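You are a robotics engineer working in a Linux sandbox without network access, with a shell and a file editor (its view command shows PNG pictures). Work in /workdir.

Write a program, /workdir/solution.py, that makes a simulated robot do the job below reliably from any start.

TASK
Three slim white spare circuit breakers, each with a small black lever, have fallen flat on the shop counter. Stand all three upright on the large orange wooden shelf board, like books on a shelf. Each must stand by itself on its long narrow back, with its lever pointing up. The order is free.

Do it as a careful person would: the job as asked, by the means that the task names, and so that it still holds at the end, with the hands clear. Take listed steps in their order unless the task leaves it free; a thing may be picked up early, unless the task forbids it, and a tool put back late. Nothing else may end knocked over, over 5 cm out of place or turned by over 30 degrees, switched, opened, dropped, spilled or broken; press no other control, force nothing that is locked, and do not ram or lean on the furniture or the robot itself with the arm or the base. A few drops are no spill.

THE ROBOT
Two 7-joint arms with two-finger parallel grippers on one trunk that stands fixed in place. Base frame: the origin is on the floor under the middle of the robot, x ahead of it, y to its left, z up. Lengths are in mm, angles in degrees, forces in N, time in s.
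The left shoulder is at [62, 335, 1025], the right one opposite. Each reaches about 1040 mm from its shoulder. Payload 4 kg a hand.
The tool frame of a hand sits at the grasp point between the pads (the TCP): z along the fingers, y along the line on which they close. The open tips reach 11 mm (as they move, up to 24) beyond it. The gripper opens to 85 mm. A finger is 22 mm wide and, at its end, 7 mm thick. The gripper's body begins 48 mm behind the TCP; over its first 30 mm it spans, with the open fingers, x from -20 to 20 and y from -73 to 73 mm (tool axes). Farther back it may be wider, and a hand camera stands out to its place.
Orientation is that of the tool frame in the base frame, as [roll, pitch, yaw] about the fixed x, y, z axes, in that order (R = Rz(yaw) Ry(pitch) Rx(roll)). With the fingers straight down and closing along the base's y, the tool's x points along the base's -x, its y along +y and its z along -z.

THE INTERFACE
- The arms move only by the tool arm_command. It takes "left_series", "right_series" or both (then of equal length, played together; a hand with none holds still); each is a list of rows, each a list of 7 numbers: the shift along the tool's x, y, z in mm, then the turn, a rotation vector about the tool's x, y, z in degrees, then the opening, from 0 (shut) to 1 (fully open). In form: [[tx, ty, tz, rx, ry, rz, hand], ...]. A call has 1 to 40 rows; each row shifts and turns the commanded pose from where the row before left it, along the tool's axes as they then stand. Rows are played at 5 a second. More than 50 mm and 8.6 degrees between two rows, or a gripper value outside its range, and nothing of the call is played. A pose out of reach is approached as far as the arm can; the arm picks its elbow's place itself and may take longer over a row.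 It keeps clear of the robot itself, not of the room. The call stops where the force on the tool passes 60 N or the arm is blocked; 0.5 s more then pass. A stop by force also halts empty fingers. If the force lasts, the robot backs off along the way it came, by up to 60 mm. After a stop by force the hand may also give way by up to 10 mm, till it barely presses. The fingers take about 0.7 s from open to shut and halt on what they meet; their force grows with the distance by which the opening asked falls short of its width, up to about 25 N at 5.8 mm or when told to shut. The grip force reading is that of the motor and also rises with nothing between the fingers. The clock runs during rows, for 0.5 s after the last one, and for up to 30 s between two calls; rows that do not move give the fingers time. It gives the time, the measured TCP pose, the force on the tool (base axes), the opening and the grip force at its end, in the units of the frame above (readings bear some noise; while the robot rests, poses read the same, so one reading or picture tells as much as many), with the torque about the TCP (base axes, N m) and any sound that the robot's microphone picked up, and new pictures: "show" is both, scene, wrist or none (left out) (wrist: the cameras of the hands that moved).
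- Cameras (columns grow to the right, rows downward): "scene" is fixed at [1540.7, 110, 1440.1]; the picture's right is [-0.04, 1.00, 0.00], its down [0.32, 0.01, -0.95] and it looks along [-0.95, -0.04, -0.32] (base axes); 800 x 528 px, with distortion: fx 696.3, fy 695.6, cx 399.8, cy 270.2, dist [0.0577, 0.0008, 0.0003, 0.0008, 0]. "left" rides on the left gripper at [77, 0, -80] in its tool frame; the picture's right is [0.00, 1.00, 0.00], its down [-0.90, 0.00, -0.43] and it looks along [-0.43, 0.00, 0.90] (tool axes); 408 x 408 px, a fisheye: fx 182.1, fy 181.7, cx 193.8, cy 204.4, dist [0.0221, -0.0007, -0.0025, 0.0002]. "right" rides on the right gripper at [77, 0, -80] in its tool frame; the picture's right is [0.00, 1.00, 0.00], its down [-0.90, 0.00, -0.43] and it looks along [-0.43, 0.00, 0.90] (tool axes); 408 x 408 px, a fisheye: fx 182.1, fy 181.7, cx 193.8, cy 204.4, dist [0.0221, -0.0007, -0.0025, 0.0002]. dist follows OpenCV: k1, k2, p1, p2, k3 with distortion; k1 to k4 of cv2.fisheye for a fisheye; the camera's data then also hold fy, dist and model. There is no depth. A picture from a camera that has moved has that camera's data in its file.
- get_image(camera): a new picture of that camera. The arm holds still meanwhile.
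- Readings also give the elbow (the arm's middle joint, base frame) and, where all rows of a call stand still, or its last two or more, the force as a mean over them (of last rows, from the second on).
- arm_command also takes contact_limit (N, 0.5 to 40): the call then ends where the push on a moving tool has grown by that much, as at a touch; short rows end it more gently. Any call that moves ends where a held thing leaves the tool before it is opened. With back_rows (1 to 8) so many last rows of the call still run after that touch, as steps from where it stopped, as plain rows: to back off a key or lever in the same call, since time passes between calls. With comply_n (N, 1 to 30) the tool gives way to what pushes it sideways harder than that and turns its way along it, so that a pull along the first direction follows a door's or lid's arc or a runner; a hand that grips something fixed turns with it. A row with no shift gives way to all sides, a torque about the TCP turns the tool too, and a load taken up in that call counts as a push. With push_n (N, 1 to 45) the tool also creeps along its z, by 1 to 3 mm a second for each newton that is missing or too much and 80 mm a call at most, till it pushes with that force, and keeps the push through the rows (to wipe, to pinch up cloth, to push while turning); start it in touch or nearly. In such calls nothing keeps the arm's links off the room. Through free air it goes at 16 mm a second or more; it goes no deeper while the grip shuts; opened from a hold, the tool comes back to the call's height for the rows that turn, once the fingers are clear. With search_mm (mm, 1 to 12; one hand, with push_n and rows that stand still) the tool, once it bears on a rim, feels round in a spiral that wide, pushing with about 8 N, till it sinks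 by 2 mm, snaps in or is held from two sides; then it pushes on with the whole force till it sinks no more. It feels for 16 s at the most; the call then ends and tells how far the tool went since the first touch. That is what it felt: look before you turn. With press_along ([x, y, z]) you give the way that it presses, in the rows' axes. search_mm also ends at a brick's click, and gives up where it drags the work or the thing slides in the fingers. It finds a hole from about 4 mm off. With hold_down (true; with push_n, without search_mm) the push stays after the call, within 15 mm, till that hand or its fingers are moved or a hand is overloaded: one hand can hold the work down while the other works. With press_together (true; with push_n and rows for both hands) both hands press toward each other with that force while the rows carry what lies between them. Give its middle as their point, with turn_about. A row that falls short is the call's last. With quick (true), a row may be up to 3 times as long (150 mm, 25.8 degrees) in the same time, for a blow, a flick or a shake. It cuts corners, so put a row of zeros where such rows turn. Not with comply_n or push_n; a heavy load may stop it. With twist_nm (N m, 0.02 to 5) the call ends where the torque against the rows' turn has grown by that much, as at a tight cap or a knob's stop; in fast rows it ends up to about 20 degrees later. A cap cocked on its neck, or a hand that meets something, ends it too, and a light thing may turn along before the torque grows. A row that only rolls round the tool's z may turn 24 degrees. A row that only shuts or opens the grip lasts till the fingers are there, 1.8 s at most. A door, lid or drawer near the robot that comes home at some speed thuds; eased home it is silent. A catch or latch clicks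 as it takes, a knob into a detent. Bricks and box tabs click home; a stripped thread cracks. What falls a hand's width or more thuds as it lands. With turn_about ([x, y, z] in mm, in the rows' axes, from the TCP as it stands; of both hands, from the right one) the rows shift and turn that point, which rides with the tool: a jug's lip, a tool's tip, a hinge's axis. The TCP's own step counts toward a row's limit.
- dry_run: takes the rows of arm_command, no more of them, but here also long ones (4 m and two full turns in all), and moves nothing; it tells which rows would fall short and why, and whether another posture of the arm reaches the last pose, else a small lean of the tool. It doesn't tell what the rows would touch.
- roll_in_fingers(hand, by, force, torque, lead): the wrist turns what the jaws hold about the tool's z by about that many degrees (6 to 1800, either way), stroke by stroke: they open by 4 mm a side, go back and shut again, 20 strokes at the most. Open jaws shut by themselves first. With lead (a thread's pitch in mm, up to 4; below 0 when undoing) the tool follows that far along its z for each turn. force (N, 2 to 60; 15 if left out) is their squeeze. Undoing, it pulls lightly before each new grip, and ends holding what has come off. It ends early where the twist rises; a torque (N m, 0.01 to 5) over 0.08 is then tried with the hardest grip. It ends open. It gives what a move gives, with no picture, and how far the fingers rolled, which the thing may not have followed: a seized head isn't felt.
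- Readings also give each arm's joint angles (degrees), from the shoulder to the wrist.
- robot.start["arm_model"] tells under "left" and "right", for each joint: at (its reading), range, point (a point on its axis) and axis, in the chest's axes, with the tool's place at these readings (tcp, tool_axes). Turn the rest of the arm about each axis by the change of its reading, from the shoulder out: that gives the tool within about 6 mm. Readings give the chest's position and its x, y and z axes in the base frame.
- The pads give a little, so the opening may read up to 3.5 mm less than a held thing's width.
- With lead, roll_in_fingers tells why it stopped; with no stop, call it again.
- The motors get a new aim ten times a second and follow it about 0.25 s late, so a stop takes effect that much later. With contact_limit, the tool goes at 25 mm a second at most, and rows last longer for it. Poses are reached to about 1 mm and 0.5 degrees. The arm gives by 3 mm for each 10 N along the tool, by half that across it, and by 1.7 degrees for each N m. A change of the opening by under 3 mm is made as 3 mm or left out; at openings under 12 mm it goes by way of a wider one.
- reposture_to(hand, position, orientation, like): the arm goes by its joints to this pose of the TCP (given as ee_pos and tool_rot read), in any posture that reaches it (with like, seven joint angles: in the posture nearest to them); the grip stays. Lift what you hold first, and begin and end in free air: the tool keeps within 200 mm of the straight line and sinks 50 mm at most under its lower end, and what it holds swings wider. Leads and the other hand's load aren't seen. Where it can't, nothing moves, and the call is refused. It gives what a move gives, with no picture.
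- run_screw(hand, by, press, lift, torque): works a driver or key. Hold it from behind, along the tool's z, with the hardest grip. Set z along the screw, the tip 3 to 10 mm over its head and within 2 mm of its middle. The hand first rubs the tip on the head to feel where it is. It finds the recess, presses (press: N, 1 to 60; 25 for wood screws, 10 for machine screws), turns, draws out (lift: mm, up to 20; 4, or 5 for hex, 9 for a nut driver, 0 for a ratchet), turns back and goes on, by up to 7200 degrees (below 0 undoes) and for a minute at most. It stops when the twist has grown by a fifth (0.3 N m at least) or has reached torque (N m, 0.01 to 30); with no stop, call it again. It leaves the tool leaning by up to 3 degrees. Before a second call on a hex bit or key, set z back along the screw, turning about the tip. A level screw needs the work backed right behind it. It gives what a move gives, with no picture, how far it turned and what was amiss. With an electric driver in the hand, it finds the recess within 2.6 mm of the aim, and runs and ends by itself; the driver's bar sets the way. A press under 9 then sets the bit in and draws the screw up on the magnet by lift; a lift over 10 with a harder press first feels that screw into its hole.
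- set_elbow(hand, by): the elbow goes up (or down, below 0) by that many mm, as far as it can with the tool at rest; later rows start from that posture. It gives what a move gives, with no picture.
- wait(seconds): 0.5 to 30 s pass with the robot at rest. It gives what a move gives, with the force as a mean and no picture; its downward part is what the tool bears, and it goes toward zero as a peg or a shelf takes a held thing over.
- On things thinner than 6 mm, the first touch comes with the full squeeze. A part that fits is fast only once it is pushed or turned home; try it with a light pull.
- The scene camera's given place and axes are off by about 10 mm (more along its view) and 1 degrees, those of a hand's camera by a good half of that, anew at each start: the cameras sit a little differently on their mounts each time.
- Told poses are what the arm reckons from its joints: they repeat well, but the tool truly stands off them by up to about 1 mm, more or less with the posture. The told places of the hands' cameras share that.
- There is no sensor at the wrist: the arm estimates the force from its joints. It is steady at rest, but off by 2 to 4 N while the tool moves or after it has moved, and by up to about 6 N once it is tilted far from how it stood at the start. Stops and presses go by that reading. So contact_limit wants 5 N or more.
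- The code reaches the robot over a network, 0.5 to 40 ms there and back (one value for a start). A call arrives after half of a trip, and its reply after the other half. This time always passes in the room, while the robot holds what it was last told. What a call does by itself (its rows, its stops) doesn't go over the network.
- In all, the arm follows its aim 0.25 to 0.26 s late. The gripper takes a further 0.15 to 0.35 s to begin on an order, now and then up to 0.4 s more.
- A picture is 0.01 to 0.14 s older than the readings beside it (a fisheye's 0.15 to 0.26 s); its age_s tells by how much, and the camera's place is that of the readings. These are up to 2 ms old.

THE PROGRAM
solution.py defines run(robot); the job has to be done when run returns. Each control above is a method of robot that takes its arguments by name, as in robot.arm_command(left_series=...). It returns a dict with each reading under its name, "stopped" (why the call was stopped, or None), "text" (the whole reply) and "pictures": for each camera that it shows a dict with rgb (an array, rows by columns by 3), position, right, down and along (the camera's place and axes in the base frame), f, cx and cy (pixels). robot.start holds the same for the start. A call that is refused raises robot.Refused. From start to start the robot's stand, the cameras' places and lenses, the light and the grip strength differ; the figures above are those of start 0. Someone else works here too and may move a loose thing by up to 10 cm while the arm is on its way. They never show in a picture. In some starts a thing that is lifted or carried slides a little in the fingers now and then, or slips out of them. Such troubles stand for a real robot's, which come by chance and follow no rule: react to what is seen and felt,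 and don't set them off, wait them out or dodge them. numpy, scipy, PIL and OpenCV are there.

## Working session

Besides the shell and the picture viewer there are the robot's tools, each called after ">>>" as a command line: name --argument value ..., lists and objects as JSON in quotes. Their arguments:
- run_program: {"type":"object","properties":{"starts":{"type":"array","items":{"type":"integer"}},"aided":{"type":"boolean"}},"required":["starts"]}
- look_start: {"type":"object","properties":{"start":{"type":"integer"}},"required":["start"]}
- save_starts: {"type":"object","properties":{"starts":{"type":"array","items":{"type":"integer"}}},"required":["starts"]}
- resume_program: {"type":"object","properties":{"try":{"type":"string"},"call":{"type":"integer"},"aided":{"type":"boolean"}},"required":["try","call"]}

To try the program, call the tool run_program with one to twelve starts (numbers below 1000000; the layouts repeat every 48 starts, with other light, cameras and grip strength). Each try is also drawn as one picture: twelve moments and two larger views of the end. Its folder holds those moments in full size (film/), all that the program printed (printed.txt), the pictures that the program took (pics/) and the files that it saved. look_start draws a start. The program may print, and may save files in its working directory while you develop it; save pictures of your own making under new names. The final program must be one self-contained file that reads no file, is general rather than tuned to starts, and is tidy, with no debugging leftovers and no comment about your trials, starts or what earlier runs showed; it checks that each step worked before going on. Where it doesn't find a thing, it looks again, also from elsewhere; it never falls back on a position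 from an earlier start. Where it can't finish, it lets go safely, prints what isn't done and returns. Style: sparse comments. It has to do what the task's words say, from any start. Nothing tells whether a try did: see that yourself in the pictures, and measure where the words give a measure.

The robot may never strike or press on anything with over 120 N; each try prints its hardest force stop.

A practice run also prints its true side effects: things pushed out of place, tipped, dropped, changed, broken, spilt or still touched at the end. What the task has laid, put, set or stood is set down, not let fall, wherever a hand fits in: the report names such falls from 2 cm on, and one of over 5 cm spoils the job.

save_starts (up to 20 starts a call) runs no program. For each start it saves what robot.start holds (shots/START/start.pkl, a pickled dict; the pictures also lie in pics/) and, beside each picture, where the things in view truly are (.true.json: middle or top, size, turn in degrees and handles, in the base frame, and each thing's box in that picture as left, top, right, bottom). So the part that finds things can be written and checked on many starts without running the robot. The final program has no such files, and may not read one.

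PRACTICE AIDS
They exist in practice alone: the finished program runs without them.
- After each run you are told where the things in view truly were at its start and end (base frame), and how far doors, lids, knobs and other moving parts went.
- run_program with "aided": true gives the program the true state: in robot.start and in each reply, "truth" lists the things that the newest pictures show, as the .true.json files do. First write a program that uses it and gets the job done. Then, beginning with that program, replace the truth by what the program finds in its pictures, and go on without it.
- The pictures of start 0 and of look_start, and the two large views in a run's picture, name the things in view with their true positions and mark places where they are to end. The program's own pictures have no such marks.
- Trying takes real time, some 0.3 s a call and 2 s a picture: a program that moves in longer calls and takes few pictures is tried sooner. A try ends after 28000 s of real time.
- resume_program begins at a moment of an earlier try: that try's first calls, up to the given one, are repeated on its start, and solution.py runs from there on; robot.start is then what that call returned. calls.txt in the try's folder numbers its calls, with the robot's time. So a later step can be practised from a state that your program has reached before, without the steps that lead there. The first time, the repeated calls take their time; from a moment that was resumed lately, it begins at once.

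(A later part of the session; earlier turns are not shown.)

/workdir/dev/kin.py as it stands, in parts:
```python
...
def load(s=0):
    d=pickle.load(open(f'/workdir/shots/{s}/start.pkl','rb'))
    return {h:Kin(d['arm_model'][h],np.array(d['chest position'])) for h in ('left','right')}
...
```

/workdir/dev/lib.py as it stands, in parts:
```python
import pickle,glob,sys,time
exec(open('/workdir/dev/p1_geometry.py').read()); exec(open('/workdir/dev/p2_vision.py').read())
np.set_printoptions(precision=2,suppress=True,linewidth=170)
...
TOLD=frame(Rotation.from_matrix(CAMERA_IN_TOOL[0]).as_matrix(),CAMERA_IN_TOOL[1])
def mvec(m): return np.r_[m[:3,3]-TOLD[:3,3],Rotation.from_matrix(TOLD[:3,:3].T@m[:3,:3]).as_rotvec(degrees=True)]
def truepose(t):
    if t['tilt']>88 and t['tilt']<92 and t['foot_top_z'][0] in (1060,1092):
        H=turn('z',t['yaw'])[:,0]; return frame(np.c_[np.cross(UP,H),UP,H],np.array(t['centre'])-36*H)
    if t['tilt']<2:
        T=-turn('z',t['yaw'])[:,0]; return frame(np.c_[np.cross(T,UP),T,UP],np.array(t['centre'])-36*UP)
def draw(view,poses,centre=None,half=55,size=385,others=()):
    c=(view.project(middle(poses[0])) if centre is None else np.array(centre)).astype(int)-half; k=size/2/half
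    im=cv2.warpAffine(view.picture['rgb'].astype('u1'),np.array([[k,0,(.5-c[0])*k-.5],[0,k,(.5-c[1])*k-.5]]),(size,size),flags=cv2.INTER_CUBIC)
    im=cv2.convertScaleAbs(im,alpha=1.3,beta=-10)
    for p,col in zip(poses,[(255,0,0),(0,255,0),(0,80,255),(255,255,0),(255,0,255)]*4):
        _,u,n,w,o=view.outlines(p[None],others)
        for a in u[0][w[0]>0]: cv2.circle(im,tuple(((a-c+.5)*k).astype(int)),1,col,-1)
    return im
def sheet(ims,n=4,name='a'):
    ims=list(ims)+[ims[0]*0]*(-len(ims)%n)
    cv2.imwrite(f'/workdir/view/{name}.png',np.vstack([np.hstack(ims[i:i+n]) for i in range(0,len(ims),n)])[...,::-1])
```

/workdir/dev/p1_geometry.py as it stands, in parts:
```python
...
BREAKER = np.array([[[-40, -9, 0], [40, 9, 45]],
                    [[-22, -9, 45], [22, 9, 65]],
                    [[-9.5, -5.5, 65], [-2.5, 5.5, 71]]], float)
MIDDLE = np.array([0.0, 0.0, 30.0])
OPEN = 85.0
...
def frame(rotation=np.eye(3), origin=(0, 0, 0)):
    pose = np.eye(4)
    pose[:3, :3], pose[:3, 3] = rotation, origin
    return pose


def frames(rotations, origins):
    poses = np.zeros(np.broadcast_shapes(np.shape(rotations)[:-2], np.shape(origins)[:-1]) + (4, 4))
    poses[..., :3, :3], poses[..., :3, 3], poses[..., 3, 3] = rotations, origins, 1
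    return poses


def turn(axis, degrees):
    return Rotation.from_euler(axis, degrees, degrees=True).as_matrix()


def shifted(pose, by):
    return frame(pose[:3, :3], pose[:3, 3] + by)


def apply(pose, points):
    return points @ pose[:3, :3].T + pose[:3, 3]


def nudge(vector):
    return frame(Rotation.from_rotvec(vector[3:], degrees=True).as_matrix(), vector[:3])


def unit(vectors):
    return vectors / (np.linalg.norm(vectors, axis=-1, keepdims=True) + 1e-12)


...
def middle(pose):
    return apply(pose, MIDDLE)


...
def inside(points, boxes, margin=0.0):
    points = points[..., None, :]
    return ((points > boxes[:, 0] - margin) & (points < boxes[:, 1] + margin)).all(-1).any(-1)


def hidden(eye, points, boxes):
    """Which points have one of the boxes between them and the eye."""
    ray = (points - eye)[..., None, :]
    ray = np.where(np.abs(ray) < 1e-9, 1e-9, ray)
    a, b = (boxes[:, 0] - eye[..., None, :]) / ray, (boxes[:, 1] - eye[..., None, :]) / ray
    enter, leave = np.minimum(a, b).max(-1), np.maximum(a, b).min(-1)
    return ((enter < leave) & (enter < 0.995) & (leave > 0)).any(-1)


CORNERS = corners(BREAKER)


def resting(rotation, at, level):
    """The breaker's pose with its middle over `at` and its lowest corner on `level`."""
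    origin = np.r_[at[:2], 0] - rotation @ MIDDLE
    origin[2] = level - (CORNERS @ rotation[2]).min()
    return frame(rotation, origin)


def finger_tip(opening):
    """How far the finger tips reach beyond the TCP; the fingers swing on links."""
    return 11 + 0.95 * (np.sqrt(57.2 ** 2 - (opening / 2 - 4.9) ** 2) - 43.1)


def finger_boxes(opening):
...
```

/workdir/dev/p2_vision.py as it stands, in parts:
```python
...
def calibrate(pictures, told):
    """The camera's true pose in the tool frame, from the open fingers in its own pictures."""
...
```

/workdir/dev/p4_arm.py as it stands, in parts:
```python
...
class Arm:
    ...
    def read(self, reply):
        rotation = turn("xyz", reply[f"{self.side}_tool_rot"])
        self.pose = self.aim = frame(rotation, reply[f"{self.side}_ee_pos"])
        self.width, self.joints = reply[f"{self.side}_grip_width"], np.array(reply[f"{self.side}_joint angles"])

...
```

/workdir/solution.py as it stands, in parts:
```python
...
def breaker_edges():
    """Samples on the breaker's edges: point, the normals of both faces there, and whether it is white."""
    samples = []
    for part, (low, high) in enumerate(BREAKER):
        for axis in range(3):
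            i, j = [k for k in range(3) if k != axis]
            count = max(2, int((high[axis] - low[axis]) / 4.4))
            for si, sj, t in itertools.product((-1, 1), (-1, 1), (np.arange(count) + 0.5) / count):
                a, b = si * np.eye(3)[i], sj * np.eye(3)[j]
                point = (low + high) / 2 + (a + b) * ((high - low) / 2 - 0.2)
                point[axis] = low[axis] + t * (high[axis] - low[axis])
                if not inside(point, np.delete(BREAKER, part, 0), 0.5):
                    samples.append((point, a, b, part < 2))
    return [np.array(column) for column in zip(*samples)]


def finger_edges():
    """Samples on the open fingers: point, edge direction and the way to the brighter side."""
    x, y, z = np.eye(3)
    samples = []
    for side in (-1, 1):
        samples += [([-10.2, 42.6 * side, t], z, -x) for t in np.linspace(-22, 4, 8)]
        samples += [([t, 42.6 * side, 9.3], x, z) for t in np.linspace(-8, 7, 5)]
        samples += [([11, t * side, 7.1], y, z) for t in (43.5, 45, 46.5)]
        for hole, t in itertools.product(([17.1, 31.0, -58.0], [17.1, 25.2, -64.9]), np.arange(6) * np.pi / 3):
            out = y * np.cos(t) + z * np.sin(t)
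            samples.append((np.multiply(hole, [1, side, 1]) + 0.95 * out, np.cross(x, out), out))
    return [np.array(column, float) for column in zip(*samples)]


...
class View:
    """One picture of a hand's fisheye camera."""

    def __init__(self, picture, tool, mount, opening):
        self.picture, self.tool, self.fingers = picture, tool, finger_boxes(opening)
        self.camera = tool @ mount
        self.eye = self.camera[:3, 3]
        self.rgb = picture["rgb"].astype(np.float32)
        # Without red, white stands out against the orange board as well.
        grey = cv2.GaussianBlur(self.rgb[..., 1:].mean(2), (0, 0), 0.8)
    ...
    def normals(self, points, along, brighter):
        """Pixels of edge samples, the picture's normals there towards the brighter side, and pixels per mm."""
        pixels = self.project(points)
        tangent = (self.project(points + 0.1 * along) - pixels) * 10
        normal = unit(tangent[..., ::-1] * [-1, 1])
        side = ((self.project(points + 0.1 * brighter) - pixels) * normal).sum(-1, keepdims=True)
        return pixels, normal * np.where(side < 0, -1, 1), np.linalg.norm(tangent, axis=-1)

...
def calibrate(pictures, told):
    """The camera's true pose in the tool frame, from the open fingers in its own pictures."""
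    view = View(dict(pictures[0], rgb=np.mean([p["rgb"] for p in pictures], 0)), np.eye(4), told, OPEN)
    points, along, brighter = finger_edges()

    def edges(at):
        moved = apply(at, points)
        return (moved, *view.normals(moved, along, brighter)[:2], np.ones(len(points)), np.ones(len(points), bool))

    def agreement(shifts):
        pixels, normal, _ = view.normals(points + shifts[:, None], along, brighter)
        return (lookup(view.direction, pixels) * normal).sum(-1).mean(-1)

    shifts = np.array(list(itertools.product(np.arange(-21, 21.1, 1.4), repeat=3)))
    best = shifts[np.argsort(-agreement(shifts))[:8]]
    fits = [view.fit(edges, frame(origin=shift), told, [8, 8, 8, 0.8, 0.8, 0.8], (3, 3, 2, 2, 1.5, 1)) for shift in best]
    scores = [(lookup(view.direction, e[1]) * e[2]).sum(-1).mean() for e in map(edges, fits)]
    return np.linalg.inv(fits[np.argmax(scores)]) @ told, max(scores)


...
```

```bash
cd /workdir; cat > dev/t1.py <<'E'
exec(open('dev/lib.py').read())
D={}
for s in range(12):
    L=pickle.load(open(f'runs/008_start{s}/log.pkl','rb')); D[s]=dict(log=L)
    out=[]
    for side in('right','left'):
        E=[e for e in L if e['side']==side]
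        if s<2:
          for e in E:
            p=e['pic']; c=frame(np.column_stack([p[k] for k in('right','down','along')]),p['position']); print('   ',side,e['name'],mvec(np.linalg.inv(e['tool'])@c))
        m,sc=calibrate([e['pic'] for e in E],TOLD); D[s][side]=m; out+=[mvec(m),'%.2f'%sc]
    print(s,*out)
pickle.dump(D,open('dev/data8.pkl','wb'))
sheet([cv2.resize(e['pic']['rgb'].astype('u1'),(512,512),interpolation=cv2.INTER_CUBIC) for s in (5,10) for e in D[s]['log'][2:]],3)
E
python3 dev/t1.py
```

```text
    right start [ 1.2  -1.1  -0.9   0.01  0.01 -0.01]
    right mid [ 0.86 -1.17 -0.56  0.04  0.03  0.02]
    right home [ 1.05 -0.78 -0.81  0.01  0.03 -0.01]
    left start [ 0.54  0.7   0.44 -0.02 -0.   -0.06]
    left home [ 0.29  0.96  0.14  0.07 -0.    0.04]
0 [ 0.2  -0.76  5.78  0.43  1.09 -0.06] 0.90 [-4.95 -0.4  -1.52  0.06  0.06 -0.1 ] 0.89
    right start [ 0.7  -0.8  -0.9  -0.01 -0.03  0.04]
    right mid [ 0.72 -0.79 -0.94  0.04 -0.   -0.03]
    right home [ 1.09 -0.89 -0.75  0.07  0.    0.05]
    left start [-2.1   0.9   5.9  -0.02 -0.07  0.  ]
    left home [-2.21  0.84  5.46  0.07 -0.02  0.06]
1 [ 3.8   2.18 -1.78 -0.63  0.23  0.14] 0.90 [  6.08   0.76 -13.92   0.6   -0.01   0.51] 0.87
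2 [-3.99  3.73 -0.22 -0.09  0.49  0.06] 0.89 [-3.15  0.19  9.8  -0.05  0.42  0.01] 0.83
3 [-1.59  0.43 -4.38  0.41  0.11  0.73] 0.90 [-9.14 -0.37  5.05  0.26  0.75 -0.08] 0.89
4 [-2.89  4.04  3.41  0.05  0.33 -0.32] 0.88 [-1.27  4.83  1.92  0.18  0.15 -0.2 ] 0.89
5 [ 2.77 -1.5  -6.01  0.1   0.07 -0.03] 0.90 [ 0.72 -2.08  1.97 -0.28 -0.01 -0.14] 0.87
6 [  2.64  -1.5  -15.77  -0.06   0.34   0.36] 0.87 [ 2.04  4.5  -2.56 -0.31  0.08  0.32] 0.87
7 [ 6.34  0.86 -4.85 -0.31  0.4   0.13] 0.90 [ 6.2   0.11  0.52  0.05  0.31 -0.04] 0.87
8 [ 4.52  2.43  3.    0.16  0.25 -0.44] 0.88 [ 2.88 -3.49 -6.34  0.28 -0.42 -0.53] 0.89
9 [ 1.82  2.73 -5.27 -0.11  0.4   0.15] 0.89 [-0.22 -0.73  7.81  0.06  0.35 -0.75] 0.89
10 [ 1.81 -7.35 -6.74 -0.16 -0.04  0.55] 0.89 [ 1.43 -1.61 -3.2  -0.68  0.51 -0.61] 0.89
11 [ 1.03  2.94 -1.81 -0.32 -0.05 -0.14] 0.90 [ 0.05  1.96  0.75 -0.29 -0.12 -0.23] 0.88
```

View /workdir/view/a.png

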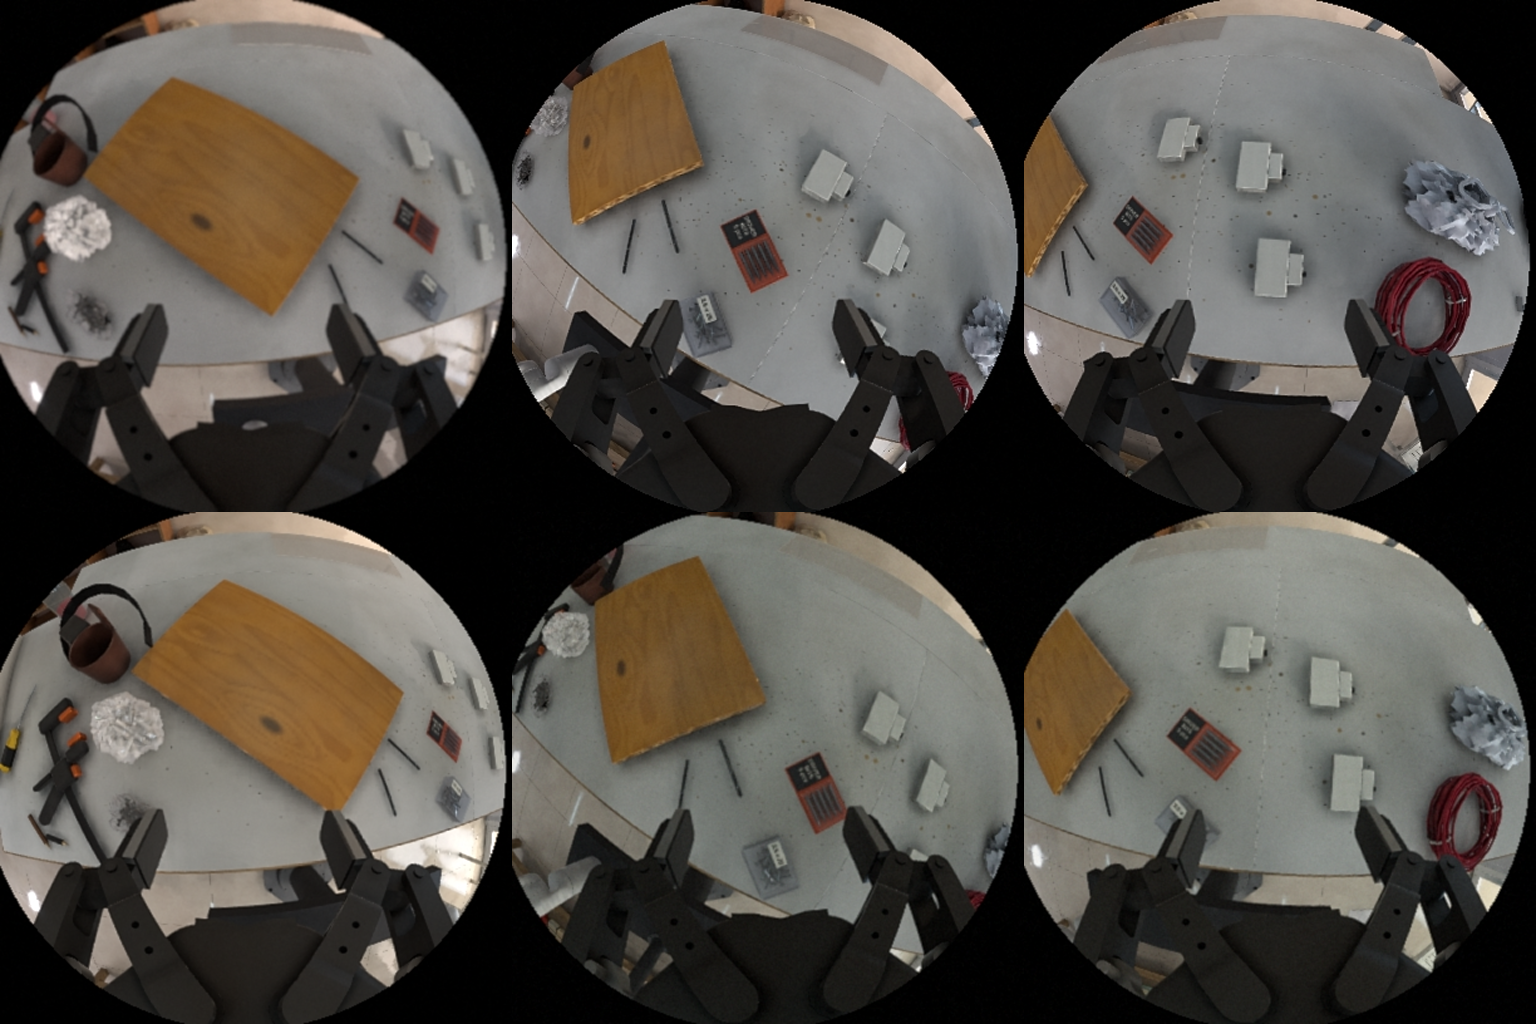

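```bash
cd /workdir; cat > dev/t2.py <<'E'
exec(open('dev/lib.py').read())
D=pickle.load(open('dev/data8.pkl','rb'))
A=[];B=[]
for s in D:
  for side in('right','left'):
    e=[e for e in D[s]['log'] if e['side']==side][0]
    A.append(mvec(e['told'])); B.append(mvec(D[s][side]))
A=np.array(A);B=np.array(B)
print('told sd',A.std(0),'mean',A.mean(0)); print('cal sd',B.std(0),'mean',B.mean(0)); print('diff sd',(A-B).std(0),'max',np.abs(A-B).max(0))
T=[]
for s in range(48):
    d=pickle.load(open(f'shots/{s}/start.pkl','rb'))
    for side in('right','left'):
        p=d['pictures'][side]; c=frame(np.column_stack([p[k] for k in('right','down','along')]),p['position'])
        t=frame(turn('xyz',d[side+'_tool_rot']),d[side+'_ee_pos']); T.append(mvec(np.linalg.inv(t)@c))
T=np.array(T); print(T.std(0),np.abs(T).max(0)); print(T[:12,:3].T)
E
python3 dev/t2.py
```

```text
told sd [0.61 0.91 1.34 0.06 0.04 0.05] mean [ 0.49 -0.06 -0.11 -0.01 -0.    0.04]
cal sd [3.66 2.73 5.97 0.31 0.3  0.36] mean [ 0.71  0.5  -1.43 -0.03  0.24 -0.03]
diff sd [3.85 2.93 6.57 0.32 0.3  0.35] max [ 9.34  6.52 19.82  0.66  1.1   0.82]
[0.4  0.92 0.8  0.06 0.06 0.05] [2.1  1.29 5.9  0.14 0.15 0.14]
[[ 1.2   0.54  0.8  -2.1   1.1   0.4   0.64  0.2   0.8   0.4   0.96  0.44]
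 [-1.2   0.7  -0.9   0.9  -0.8   1.   -0.82  0.81 -1.    0.8  -1.29  0.91]
 [-0.9   0.34 -0.9   5.9  -0.7   0.2  -0.97 -0.1  -0.7  -0.1  -1.14 -0.26]]
```

```bash
cd /workdir; python3 - <<'E'
p='/workdir/dev/p1_geometry.py'; s=open(p).read()
a=s.index('def hidden('); b=s.index('CORNERS =')
s=s[:a]+'''def entry(eye, rays, boxes):
    """How many ray lengths from the eye each ray first meets one of the boxes."""
    rays = np.where(np.abs(rays) < 1e-9, 1e-9, rays)
    first = np.inf
    for low, high in boxes:
        a, b = (low - eye) / rays, (high - eye) / rays
        enter, leave = np.minimum(a, b).max(-1), np.maximum(a, b).min(-1)
        first = np.where((enter < leave) & (leave > 0), np.minimum(first, enter), first)
    return first


'''+s[b:]
a=s.index('def resting('); b=s.index('def finger_tip')
s=s[:a]+'''def resting(rotations, at, level):
    """Poses of a breaker with its middle over `at` and its lowest corner on `level`."""
    poses = frames(rotations, np.asarray(at)[..., :2] @ np.eye(2, 3) - rotations @ MIDDLE)
    poses[..., 2, 3] = level - (rotations[..., 2, :] @ CORNERS.T).min(-1)
    return poses


'''+s[b:]
s=s.replace('''def apply(pose, points):
    return points @ pose[:3, :3].T + pose[:3, 3]
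''','''def apply(poses, points):
    origins = poses[..., :3, 3]
    return points @ poses[..., :3, :3].swapaxes(-1, -2) + (origins if np.ndim(points) == 1 else origins[..., None, :])
''')
s=s.replace('''    return frame(pose[:3, :3], pose[:3, 3] + by)''','''    return frames(pose[..., :3, :3], pose[..., :3, 3] + by)''')
open(p,'w').write(s)
E
cat > dev/p2_vision.py <<'E'
def breaker_edges():
    """Samples on the breaker's edges: point, the normals of both faces there, and whether it is white."""
    samples = []
    for part, (low, high) in enumerate(BREAKER):
        for axis in range(3):
            i, j = [k for k in range(3) if k != axis]
            count = max(2, int((high[axis] - low[axis]) / 4.4))
            for si, sj, t in itertools.product((-1, 1), (-1, 1), (np.arange(count) + 0.5) / count):
                a, b = si * np.eye(3)[i], sj * np.eye(3)[j]
                point = (low + high) / 2 + (a + b) * ((high - low) / 2 - 0.2)
                point[axis] = low[axis] + t * (high[axis] - low[axis])
                if not inside(point, np.delete(BREAKER, part, 0), 0.5):
                    samples.append((point, a, b, part < 2))
    return [np.array(column) for column in zip(*samples)]


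def finger_edges():
    """Samples on the open fingers: point, edge direction and the way to the brighter side."""
    x, y, z = np.eye(3)
    samples = []
    for side in (-1, 1):
        samples += [([-10.2, 42.6 * side, t], z, -x) for t in np.linspace(-22, 4, 8)]
        samples += [([t, 42.6 * side, 9.3], x, z) for t in np.linspace(-8, 7, 5)]
        samples += [([11, t * side, 7.1], y, z) for t in (43.5, 45, 46.5)]
        for hole, t in itertools.product(([17.1, 31.0, -58.0], [17.1, 25.2, -64.9]), np.arange(6) * np.pi / 3):
            out = y * np.cos(t) + z * np.sin(t)
            samples.append((np.multiply(hole, [1, side, 1]) + 0.95 * out, np.cross(x, out), out))
    return [np.array(column, float) for column in zip(*samples)]


EDGE_POINTS, EDGE_A, EDGE_B, EDGE_WHITE = breaker_edges()
CORE = BREAKER + [[0.6], [-0.6]]
SIDE_POINTS = np.array([(x, y, z) for x in range(-32, 33, 8) for y in (-9, 9) for z in range(8, 38, 7)], float)


def lookup(image, pixels):
    pixels = np.asarray(pixels, np.float32)
    maps = pixels.reshape(-1, pixels.shape[-2], 2)
    return cv2.remap(image, maps, None, cv2.INTER_LINEAR).reshape(pixels.shape[:-1] + image.shape[2:])


class View:
    """One picture of a hand's fisheye camera."""

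    def __init__(self, picture, tool, mount, opening):
        self.picture, self.tool = picture, tool
        self.camera = tool @ mount
        self.eye = self.camera[:3, 3]
        self.focal, self.centre = np.array([picture["f"], picture["fy"]]), np.array([picture["cx"], picture["cy"]])
        self.rgb = picture["rgb"].astype(np.float32)
        # Without red, white stands out against the orange board as well.
        grey = cv2.GaussianBlur(self.rgb[..., 1:].mean(2), (0, 0), 0.8)
        self.grey = grey / np.percentile(grey[60:260, 60:340], 75)
        self.slope = np.dstack(np.gradient(self.grey)[::-1]) / 0.012
        self.direction = self.slope / (np.linalg.norm(self.slope, axis=2, keepdims=True) + 1)
        self.depth = self.finger_depth(mount, opening)

    def bend(self, theta):
        return theta * np.polyval([*self.picture["dist"][::-1], 1], np.minimum(theta, 1.4) ** 2)

    def finger_depth(self, mount, opening):
        """How far each pixel sees before it meets the hand; nowhere beyond the lens's rim."""
        flat = (np.dstack(np.indices(self.grey.shape)[::-1]) - self.centre) / self.focal
        bent, thetas = np.linalg.norm(flat, axis=2), np.linspace(0, 1.4, 50)
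        theta = np.interp(bent, self.bend(thetas), thetas)[..., None]
        rays = np.dstack([unit(flat) * np.sin(theta), np.cos(theta)]) @ mount[:3, :3].T
        depth = np.minimum(entry(mount[:3, 3], rays, finger_boxes(opening)), 9999) * (bent < 1.07)
        return cv2.erode(depth.astype(np.float32), np.ones((3, 3)))

    def project(self, points):
        local = (points - self.eye) @ self.camera[:3, :3]
        radius = np.hypot(local[..., 0], local[..., 1]) + 1e-9
        bent = self.bend(np.arctan2(radius, local[..., 2]))
        return local[..., :2] * (bent / radius)[..., None] * self.focal + self.centre

    def sees(self, points, others=()):
        columns, rows = np.moveaxis(np.clip(self.project(points) + 0.5, 0, len(self.depth) - 1).astype(int), -1, 0)
        seen = np.linalg.norm(points - self.eye, axis=-1) < self.depth[rows, columns]
        for pose in others:
            rays = (points - self.eye) @ pose[:3, :3]
            seen &= entry(apply(np.linalg.inv(pose), self.eye), rays, BREAKER) > 0.995
        return seen

    def normals(self, points, along, brighter):
        """Pixels of edge samples, the picture's normals there towards the brighter side, and pixels per mm."""
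        pixels = self.project(points)
        tangent = (self.project(points + 0.1 * along) - pixels) * 10
        normal = unit(tangent[..., ::-1] * [-1, 1])
        side = ((self.project(points + 0.1 * brighter) - pixels) * normal).sum(-1, keepdims=True)
        return pixels, normal * np.where(side < 0, -1, 1), np.linalg.norm(tangent, axis=-1)

    def outlines(self, poses, others=()):
        """For poses of a breaker: edge points, pixels, normals, weights (0 if unseen), and outline or crease."""
        to_world = poses[..., :3, :3].swapaxes(-1, -2)
        eye = (self.eye - poses[..., None, :3, 3]) @ poses[..., :3, :3]
        sight = unit(eye - EDGE_POINTS)
        see_a, see_b = (sight * EDGE_A).sum(-1) > 0.1, (sight * EDGE_B).sum(-1) > 0.1
        inward = np.where(see_a[..., None], -EDGE_B, -EDGE_A) * np.where(EDGE_WHITE, 1, -1)[:, None]
        points = apply(poses, EDGE_POINTS)
        seen = (see_a | see_b) & (entry(eye, EDGE_POINTS - eye, CORE) > 0.995) & self.sees(points, others)
        pixels, normal, scale = self.normals(points, np.cross(EDGE_A, EDGE_B) @ to_world, inward @ to_world)
        outline = see_a != see_b
        return points, pixels, normal, seen * scale * np.where(outline, 1.0, 0.6 * EDGE_WHITE), outline

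    def support(self, poses, others=()):
        """For poses of a breaker: how much of its edges the picture bears out, and how much it should show."""
        _, pixels, normal, weight, outline = self.outlines(poses, others)
        best = np.zeros(weight.shape)
        for step in (-0.7, 0, 0.7):
            along = (lookup(self.direction, pixels + step * normal) * normal).sum(-1)
            best = np.maximum(best, np.maximum(along, -along * np.where(outline, 0.5, 1)))
        return np.array([(best * weight).sum(-1), weight.sum(-1)])

    def offsets(self, pixels, normal, outline, span):
        """How far along its normal the picture's edge lies from each sample, and how clear that edge is."""
        steps = np.arange(-span, span + 0.01, 0.2)
        slope = (lookup(self.slope, pixels[:, None] + steps[:, None] * normal[:, None]) * normal[:, None]).sum(-1)
        slope = np.maximum(slope, -slope * np.where(outline, 0.3, 1)[:, None])
        peak = np.zeros(slope.shape, bool)
        peak[:, 1:-1] = (slope[:, 1:-1] >= slope[:, :-2]) & (slope[:, 1:-1] >= slope[:, 2:])
        strength = peak * slope / (slope + 2)
        pick = (strength * np.exp(-0.5 * (steps / span) ** 2)).argmax(1)
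        return steps[pick], strength[np.arange(len(pick)), pick]


def fit(views, edges, pose, axes, sigma, spans):
    """Moves a model onto the edges in the views; sigma tells how freely it shifts along and turns about the axes."""
    change, back, sigma = np.zeros(6), np.linalg.inv(axes), np.maximum(sigma, 1e-4)
    for span in spans:
        moved = axes @ nudge(change) @ back
        probes = np.array([axes @ nudge(change + 0.05 * e) @ back @ np.linalg.inv(moved) for e in np.eye(6)])
        parts = []
        for view in views:
            columns = edges(view, moved @ pose)
            points, pixels, normal, weight, outline = [column[columns[3] > 0] for column in columns]
            if len(points) >= 8:
                miss, strength = view.offsets(pixels, normal, outline, span)
                jacobian = ((view.project(apply(probes, points)) - pixels) * normal).sum(-1).T / 0.05
                parts.append((miss, strength * weight / weight.mean(), jacobian))
        if not parts:
            break
        miss, trust, jacobian = map(np.concatenate, zip(*parts))
        step = np.zeros(6)
        for _ in range(5):
            weight = 4 * trust / (1 + ((miss - jacobian @ step) / (0.2 + 0.2 * span)) ** 2)
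            step = np.linalg.solve(jacobian.T @ (weight[:, None] * jacobian) + np.diag(sigma ** -2.0),
                                   jacobian.T @ (weight * miss) - change / sigma ** 2)
        change += step
    return axes @ nudge(change) @ back @ pose


def fit_breaker(views, pose, sigma, others=(), axes=None, spans=(4, 3, 2, 1.5)):
    axes = frame(origin=middle(pose)) if axes is None else axes
    return fit(views, lambda view, at: view.outlines(at, others), pose, axes, sigma, spans)


def agreement(views, poses, others=()):
    """How well the pictures bear out each pose of a breaker, from 0 to 1."""
    found, expected = sum(view.support(poses, others) for view in views)
    return found / (expected + 1)


def calibrate(pictures, told):
    """The camera's true pose in the tool frame, from the open fingers in its own pictures."""
    view = View(dict(pictures[0], rgb=np.mean([p["rgb"] for p in pictures], 0)), np.eye(4), told, OPEN)
    points, along, brighter = finger_edges()
    every = np.ones(len(points))

    def edges(_, at):
        moved = apply(at, points)
        return (moved, *view.normals(moved, along, brighter)[:2], every, every > 0)

    def score(at):
        _, pixels, normal, _, _ = edges(view, at)
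        return (lookup(view.direction, pixels) * normal).sum(-1).mean(-1)

    across = np.arange(-16.8, 17, 1.4)
    shifts = frames(np.eye(3), list(itertools.product(across, across, np.arange(-28, 28.1, 1.4))))
    fits = np.array([fit([view], edges, shift, told, [8, 8, 8, 0.8, 0.8, 0.8], (3, 3, 2, 2, 1.5, 1))
                     for shift in shifts[np.argsort(-score(shifts))[:8]]])
    return np.linalg.inv(fits[score(fits).argmax()]) @ told


E
sed -i 's/view.outlines(p\[None\],others)/view.outlines(p,others)/; s/for a in u\[0\]\[w\[0\]>0\]/for a in u[w>0]/' dev/lib.py
cat > dev/t3.py <<'E'
exec(open('dev/lib.py').read())
D=pickle.load(open('dev/data8.pkl','rb'))
for s in D:
    L=D[s]['log']; t0=time.time(); d=[]
    for side in('right','left'):
        m=calibrate([e['pic'] for e in L if e['side']==side],[e for e in L if e['side']==side][0]['told']); d.append(np.abs(mvec(m)-mvec(D[s][side])).max()); D[s][side]=m
    t1=time.time()
    V=[View(e['pic'],e['tool'],D[s][e['side']],e['width']) for e in L[2:]]; t2=time.time()
    B={tuple(t['centre']):truepose(t) for e in L for t in e['truth'] if 'breaker' in t['name']}
    r=[]
    for P in B.values():
        Q=fit_breaker(V[1:],P,[10,10,10,0,0,10]); Q3=fit_breaker(V,P,[10,10,10,0,0,10]); r.append(np.r_[middle(Q)-middle(P),agreement(V[1:],Q),middle(Q3)-middle(P),agreement(V,Q3)])
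    r=np.array(r); print(s,np.round(d,1),r.mean(0),r[:,2],'%.1f %.2f %.2f'%(t1-t0,t2-t1,time.time()-t2))
pickle.dump(D,open('dev/data8.pkl','wb'))
E
python3 dev/t3.py
```

```text
0 [0. 0.] [-0.32 -0.03  1.02  0.77 -0.06 -0.19  0.48  0.74] [0.01 1.93 1.13] 1.8 0.62 0.07
1 [0. 0.] [ 0.43 -0.1   1.81  0.77  0.62 -0.11  1.15  0.72] [1.16 2.15 2.1 ] 1.6 0.64 0.08
2 [0. 0.] [ 0.6  -0.77  1.    0.78  0.82 -0.85  0.67  0.76] [0.31 0.33 2.35] 1.6 0.60 0.05
3 [0.2 0. ] [ 0.3  -1.17 -0.21  0.8   0.53 -1.24 -0.78  0.76] [ 0.58  1.4  -2.61] 1.6 0.59 0.05
4 [0. 0.] [ 1.01 -0.37  1.69  0.73  0.91 -0.43  1.71  0.7 ] [1.54 1.57 1.94] 1.6 0.64 0.06
5 [0.1 0. ] [-0.43  0.5   2.4   0.81  0.09  0.59  1.53  0.76] [2.4  3.45 1.35] 1.6 0.61 0.06
6 [0. 0.] [ 1.46 -3.06 -3.05  0.76  1.34 -3.12 -2.8   0.75] [-0.18 -1.37 -7.6 ] 1.6 0.58 0.07
7 [0.1 0. ] [-0.32  0.63  1.44  0.79 -0.5   0.38  1.14  0.75] [0.57 1.54 2.22] 1.5 0.65 0.06
8 [0.1 0.1] [ 0.53 -2.07  2.15  0.76  1.17 -2.1   1.32  0.73] [0.65 3.14 2.66] 1.7 0.67 0.07
9 [0.1 0. ] [1.63 0.3  1.09 0.79 1.64 0.27 0.13 0.75] [0.47 1.2  1.61] 1.6 0.59 0.06
10 [0. 0.] [ 0.99 -1.31  1.06  0.76  1.19 -1.48  0.63  0.74] [-0.08  0.21  3.04] 1.7 0.64 0.06
11 [0.  0.1] [ 1.25  0.28  0.63  0.79  1.2   0.05 -0.66  0.74] [ 0.55  1.49 -0.15] 1.7 0.58 0.07
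```

```bash
cd /workdir; cat > dev/t4.py <<'E'
exec(open('dev/lib.py').read())
M=pickle.load(open('dev/mounts3.pkl','rb'))
for f in M:
    if '006' in f: continue
    L=pickle.load(open(f,'rb')); m=M[f]
    V=lambda e: View(e['pic'],e['tool'],m,e['width'])
    S=[V(L[0]),V(L[1])]
    B=[truepose(t) for t in L[0]['truth'] if 'breaker' in t['name']]
    dz=np.mean([(middle(fit_breaker(S,P,[10,10,10,0,0,10]))-middle(P))[2] for P in B])
    errs={}
    for i,e in enumerate(L):
        if e['name'] in('hoverH','hoverN'):
            B=[t for t in e['truth'] if 'breaker' in t['name'] and truepose(t) is not None]
            t=min(B,key=lambda t:np.linalg.norm(t['centre']-e['tool'][:3,3])); P=truepose(t); v=V(e)
            for k,sz in((' fix',0.01),(' 1.0',1.),(' free',10)):
                Q=fit_breaker([v],shifted(P,[0,0,dz]),[10,10,sz,0,0,10]); d=(middle(Q)-middle(P))@P[:3,:3]; errs.setdefault(e['name'][-1]+k,[]).append(d)
    print(f[9:-8],'dz %.1f'%dz,*[f'{k} {np.round(np.median(v,0),1)}' for k,v in errs.items()])
E
python3 dev/t4.py
```

```text
start0 dz 0.3 H fix [-0.6  0.3 -0.3] H 1.0 [-0.6  1.3 -0.3] H free [-0.6  1.9 -0.3] N fix [-0.9  0.3 -0.9] N 1.0 [-0.9 -0.1 -1.3] N free [-0.9 -0.1 -1.4]
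start2 dz 2.0 H fix [0.5 2.  1.2] H 1.0 [0.7 0.9 1.3] H free [0.7 0.4 0.8] N fix [-1.2  2.   2.9] N 1.0 [-0.4 -0.4  0.7] N free [-0.4 -0.6  0.3]
start21 dz -5.1 H fix [ 0.3 -5.1 -0. ] H 1.0 [ 0.4 -0.3  0.7] H free [0.3 0.6 0.7] N fix [ 0.1 -5.1 -4.7] N 1.0 [-1.1 -1.7 -0.8] N free [-1.1 -1.3 -0.4]
start3 dz -1.4 H fix [-0.3 -1.4  2.8] H 1.0 [-0.4  0.2  3. ] H free [-0.4  0.4  3. ] N fix [ 0.6 -1.4 -0.6] N 1.0 [ 0.7 -0.2  0.3] N free [0.7 0.1 0.5]
start4 dz 0.7 H fix [-0.8  0.7  0. ] H 1.0 [-0.8  0.9 -0. ] H free [-0.8  0.7 -0. ] N fix [-0.6  0.7  1.7] N 1.0 [-0.5 -0.   1.2] N free [-0.4 -0.3  1. ]
start5 dz -2.0 H fix [-0.7 -2.  -0.1] H 1.0 [-0.6 -0.1 -0.1] H free [-0.6  0.7 -0.1] N fix [ 0.7 -2.  -3.4] N 1.0 [ 0.2 -0.4 -1.6] N free [ 0.3 -0.3 -1.3]
start6 dz -1.0 H fix [ 0.3 -1.   0.4] H 1.0 [0.4 0.3 0.5] H free [0.5 0.6 0.5] N fix [ 0.  -1.  -0.6] N 1.0 [ 0.  -1.  -0.8] N free [ 0.  -0.9 -0.8]
start8 dz 4.6 H fix [-0.6  4.6  0. ] H 1.0 [-0.7  4.6  0.1] H free [-0.6  0.8  0.1] N fix [-0.3  4.6  2.1] N 1.0 [0.5 0.2 0.3] N free [ 0.6 -0.3 -0.2]
```

```bash
cd /workdir; cat > dev/p3_scene.py <<'E'
CELL = 3.0
GRID = np.dstack(np.meshgrid(np.arange(330, 1110, CELL), np.arange(-720, 720, CELL), indexing="ij"))


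def plane(level):
    return np.dstack([GRID, np.full(GRID.shape[:2], level)])


def cells(points):
    index = np.clip((points[..., :2] - GRID[0, 0]) / CELL + 0.5, 0, np.subtract(GRID.shape[:2], 1)).astype(int)
    return index[..., 0], index[..., 1]


def disc(radius):
    return cv2.getStructuringElement(cv2.MORPH_ELLIPSE, (2 * int(round(radius / CELL)) + 1,) * 2)


def largest_patch(mask):
    labels, count = ndimage.label(mask)
    return labels == np.bincount(labels.ravel(), minlength=2)[1:].argmax() + 1


def hull(points):
    outline = cv2.convexHull(np.column_stack(cells(points)[::-1]).astype(np.int32))
    return cv2.fillConvexPoly(np.zeros(GRID.shape[:2], np.uint8), outline, 1) > 0


def find_level(views, region, levels):
    """The height at which the views agree best about what lies in the region."""
    scores = []
    for level in levels:
        points, fields = plane(level), []
        for view in views:
            slope = np.dstack(np.gradient(cv2.GaussianBlur(lookup(view.grey, view.project(points)), (0, 0), 1)))
            fields.append(slope / (np.linalg.norm(slope, axis=2, keepdims=True) + 0.01)
                          * (region & view.sees(points))[..., None])
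        scores.append(sum((a * b).sum() / np.sqrt((a * a).sum() * (b * b).sum() + 1)
                          for a, b in itertools.combinations(fields, 2)))
    return levels[np.argmax(scores)]


def orange_patch(views, level):
    points, votes, vetoes = plane(level), False, False
    for view in views:
        red, green, blue = np.moveaxis(lookup(view.rgb, view.project(points)), -1, 0)
        orange = (red > 35) & (blue < 0.6 * red) & (blue < 0.75 * green) & (green > 0.5 * red) & (green < 0.88 * red)
        seen = view.sees(points)
        votes, vetoes = votes | (seen & orange), vetoes | (seen & ~orange)
    return largest_patch(ndimage.binary_opening(votes & ~vetoes, disc(9)))


def find_board(views, counter, shoulder):
    """The board's top: a pose in its middle with x along it, away from the shoulder, and its half length and width."""
    near = ndimage.binary_dilation(orange_patch(views, counter + 25), disc(6), iterations=4)
    level = find_level(views, near, counter + np.arange(6, 80, 2.0))
    patch = orange_patch(views, level)
    if patch.sum() * CELL ** 2 < 150 * 200:
        return None
    centre, size, heading = cv2.minAreaRect(GRID[patch].astype(np.float32))
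    if patch.sum() * CELL ** 2 < 0.8 * size[0] * size[1]:
        return None
    heading += 90 * (size[1] > size[0])
    heading += 180 * (turn("z", heading)[:2, 0] @ (centre - shoulder[:2]) < 0)
    return frame(turn("z", heading), [*centre, level]), np.sort(size)[::-1] / 2 + CELL / 2


def plain_counter(view, points, seen):
    """Where the view shows nothing but the even grey of the counter, be it in shadow."""
    pixels = view.project(points)
    rgb = lookup(cv2.GaussianBlur(view.rgb, (0, 0), 0.8), pixels) + 4
    tint = np.log(rgb[..., ::2] / rgb[..., 1:2])
    tint = np.linalg.norm(tint - np.median(tint[seen], 0), axis=2)
    grey = cv2.medianBlur(lookup(view.grey, pixels), 3)
    around = ndimage.median_filter(np.where(seen, grey, np.median(grey[seen]))[::3, ::3], 17)
    around = cv2.resize(around, grey.shape[::-1])
    busy = cv2.blur(np.minimum(lookup(np.linalg.norm(view.slope, axis=2), pixels), 3), (7, 7))
    return (tint < 0.14) & (grey > 0.62 * around) & (grey < 1.45 * around) & (busy < 1.9)
E
cat > dev/t5.py <<'E'
exec(open('dev/lib.py').read()); exec(open('dev/p3_scene.py').read())
D=pickle.load(open('dev/data8.pkl','rb')); ims=[]
for s in D:
    L=D[s]['log']; V=[View(e['pic'],e['tool'],D[s][e['side']],e['width']) for e in L[2:]]; t0=time.time()
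    region=(GRID[...,0]>480)&(GRID[...,0]<900)&(GRID[...,1]>-400)&(GRID[...,1]<400)&~ndimage.binary_dilation(orange_patch(V,1080),disc(6),iterations=6)
    c=find_level(V,region,np.arange(920,1190,6.)); t1=time.time()
    b,half=find_board(V,1060,np.array([62,-335,1025]))
    tb=[t for t in L[2]['truth'] if 'board' in t['name']][0]
    print(s,c,b[:3,3]-tb['centre']-[0,0,8],np.degrees(np.arctan2(b[1,0],b[0,0])).round(1),half,'%.1f %.1f'%(t1-t0,time.time()-t1))
    if s in(0,2,5,6,7,10):
      row=[]
      for v in (V[0],V[2]):
        P=plane(1060); seen=v.sees(P)&(np.linalg.norm(P-v.eye,axis=2)<620); im=lookup(v.rgb,v.project(P)); ok=plain_counter(v,P,seen)
        im[~ok]=im[~ok]*.5+[0,0,120]; im[~seen]=0; row.append(im.clip(0,255).astype('u1')[::-1,::-1])
      ims.append(np.hstack([row[0][:,:300],row[1][:,130:]]))
sheet(ims,2)
E
python3 dev/t5.py
```

```text
0 1064.0 [0.42 1.91 0.  ] 49.8 [197.84 125.96] 2.8 2.3
1 1064.0 [ 12.71  19.37 -26.  ] 49.6 [204.08 126.76] 2.8 2.3
2 1064.0 [ 0.82  0.98 -2.  ] 50.2 [198.55 127.1 ] 2.8 2.4
3 1064.0 [0.53 1.39 0.  ] 50.0 [196.85 126.  ] 2.8 2.4
4 1064.0 [0.76 0.26 0.  ] 50.1 [197.32 126.09] 2.7 2.4
5 1064.0 [0.67 4.24 0.  ] 50.5 [199.5  125.74] 2.9 2.4
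6 1064.0 [2.17 2.61 0.  ] 50.2 [198.74 125.95] 2.8 2.4
7 1064.0 [0.15 1.97 0.  ] 50.0 [197.47 125.44] 2.7 2.2
8 1064.0 [ 2.66  1.67 -2.  ] 50.4 [199.74 127.46] 2.6 2.2
9 1064.0 [0.98 2.81 0.  ] 50.0 [199.42 125.8 ] 2.7 2.2
10 1064.0 [ 1.36  1.03 -2.  ] 50.2 [198.55 126.72] 2.6 2.3
11 1064.0 [0.45 1.54 0.  ] 50.2 [197.2  125.18] 2.7 2.2
```

View /workdir/view/a.png

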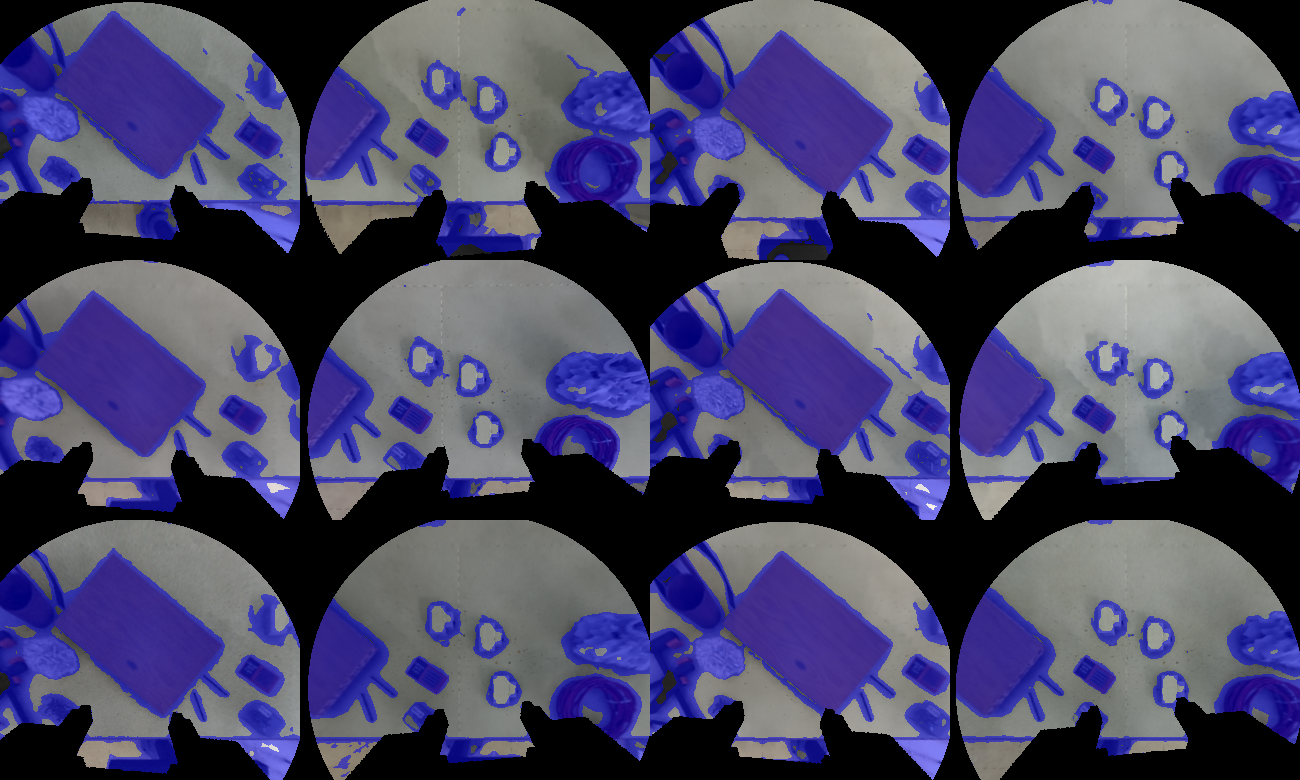

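```bash
cd /workdir; cat > dev/t6.py <<'E'
exec(open('dev/lib.py').read()); exec(open('dev/p3_scene.py').read())
D=pickle.load(open('dev/data8.pkl','rb'))
for s in range(12):
    L=D[s]['log']; V=[View(e['pic'],e['tool'],D[s][e['side']],e['width']) for e in L[2:]]
    near=ndimage.binary_dilation(orange_patch(V,1085),disc(6),iterations=4)
    lv=np.arange(1064,1112,2.); S=[]
    O=[(v.rgb[...,0]-v.rgb[...,2])/(v.rgb[...,0]+v.rgb[...,2]+20) for v in V]
    for h in lv:
        P=plane(h); F=[]
        for v,o in zip(V,O):
            g=np.dstack(np.gradient(cv2.GaussianBlur(lookup(o,v.project(P)),(0,0),1))); F.append(g*(near&v.sees(P))[...,None])
        S.append(sum((a*b).sum()/np.sqrt((a*a).sum()*(b*b).sum()) for a,b in itertools.combinations(F,2)))
    print(s,lv[np.argmax(S)],(np.array(S)[::2]*100).astype(int))
E
python3 dev/t6.py
```

```text
0 1090.0 [ 55  72  92 108 126 150 173 176 148 106  69  43]
1 1088.0 [ 57  70  88 112 136 158 165 151 120  82  51  29]
2 1088.0 [ 60  69  84 111 149 187 209 195 149  99  64  42]
3 1090.0 [ 52  66  85 107 133 163 184 177 141  98  63  40]
4 1090.0 [ 57  71  89 110 133 159 180 180 153 111  73  47]
5 1088.0 [ 58  73  93 115 136 156 168 162 131  91  59  37]
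6 1090.0 [ 71  82  96 118 145 173 196 199 173 130  89  57]
7 1090.0 [ 58  74  91 111 131 154 174 179 156 117  80  51]
8 1088.0 [ 56  74  97 121 149 177 193 179 140  96  64  44]
9 1088.0 [ 62  69  82 106 131 151 157 144 113  77  48  28]
10 1088.0 [ 58  69  89 120 159 198 218 202 156 107  71  47]
11 1090.0 [ 60  72  88 110 134 161 183 184 154 111  72  44]
```

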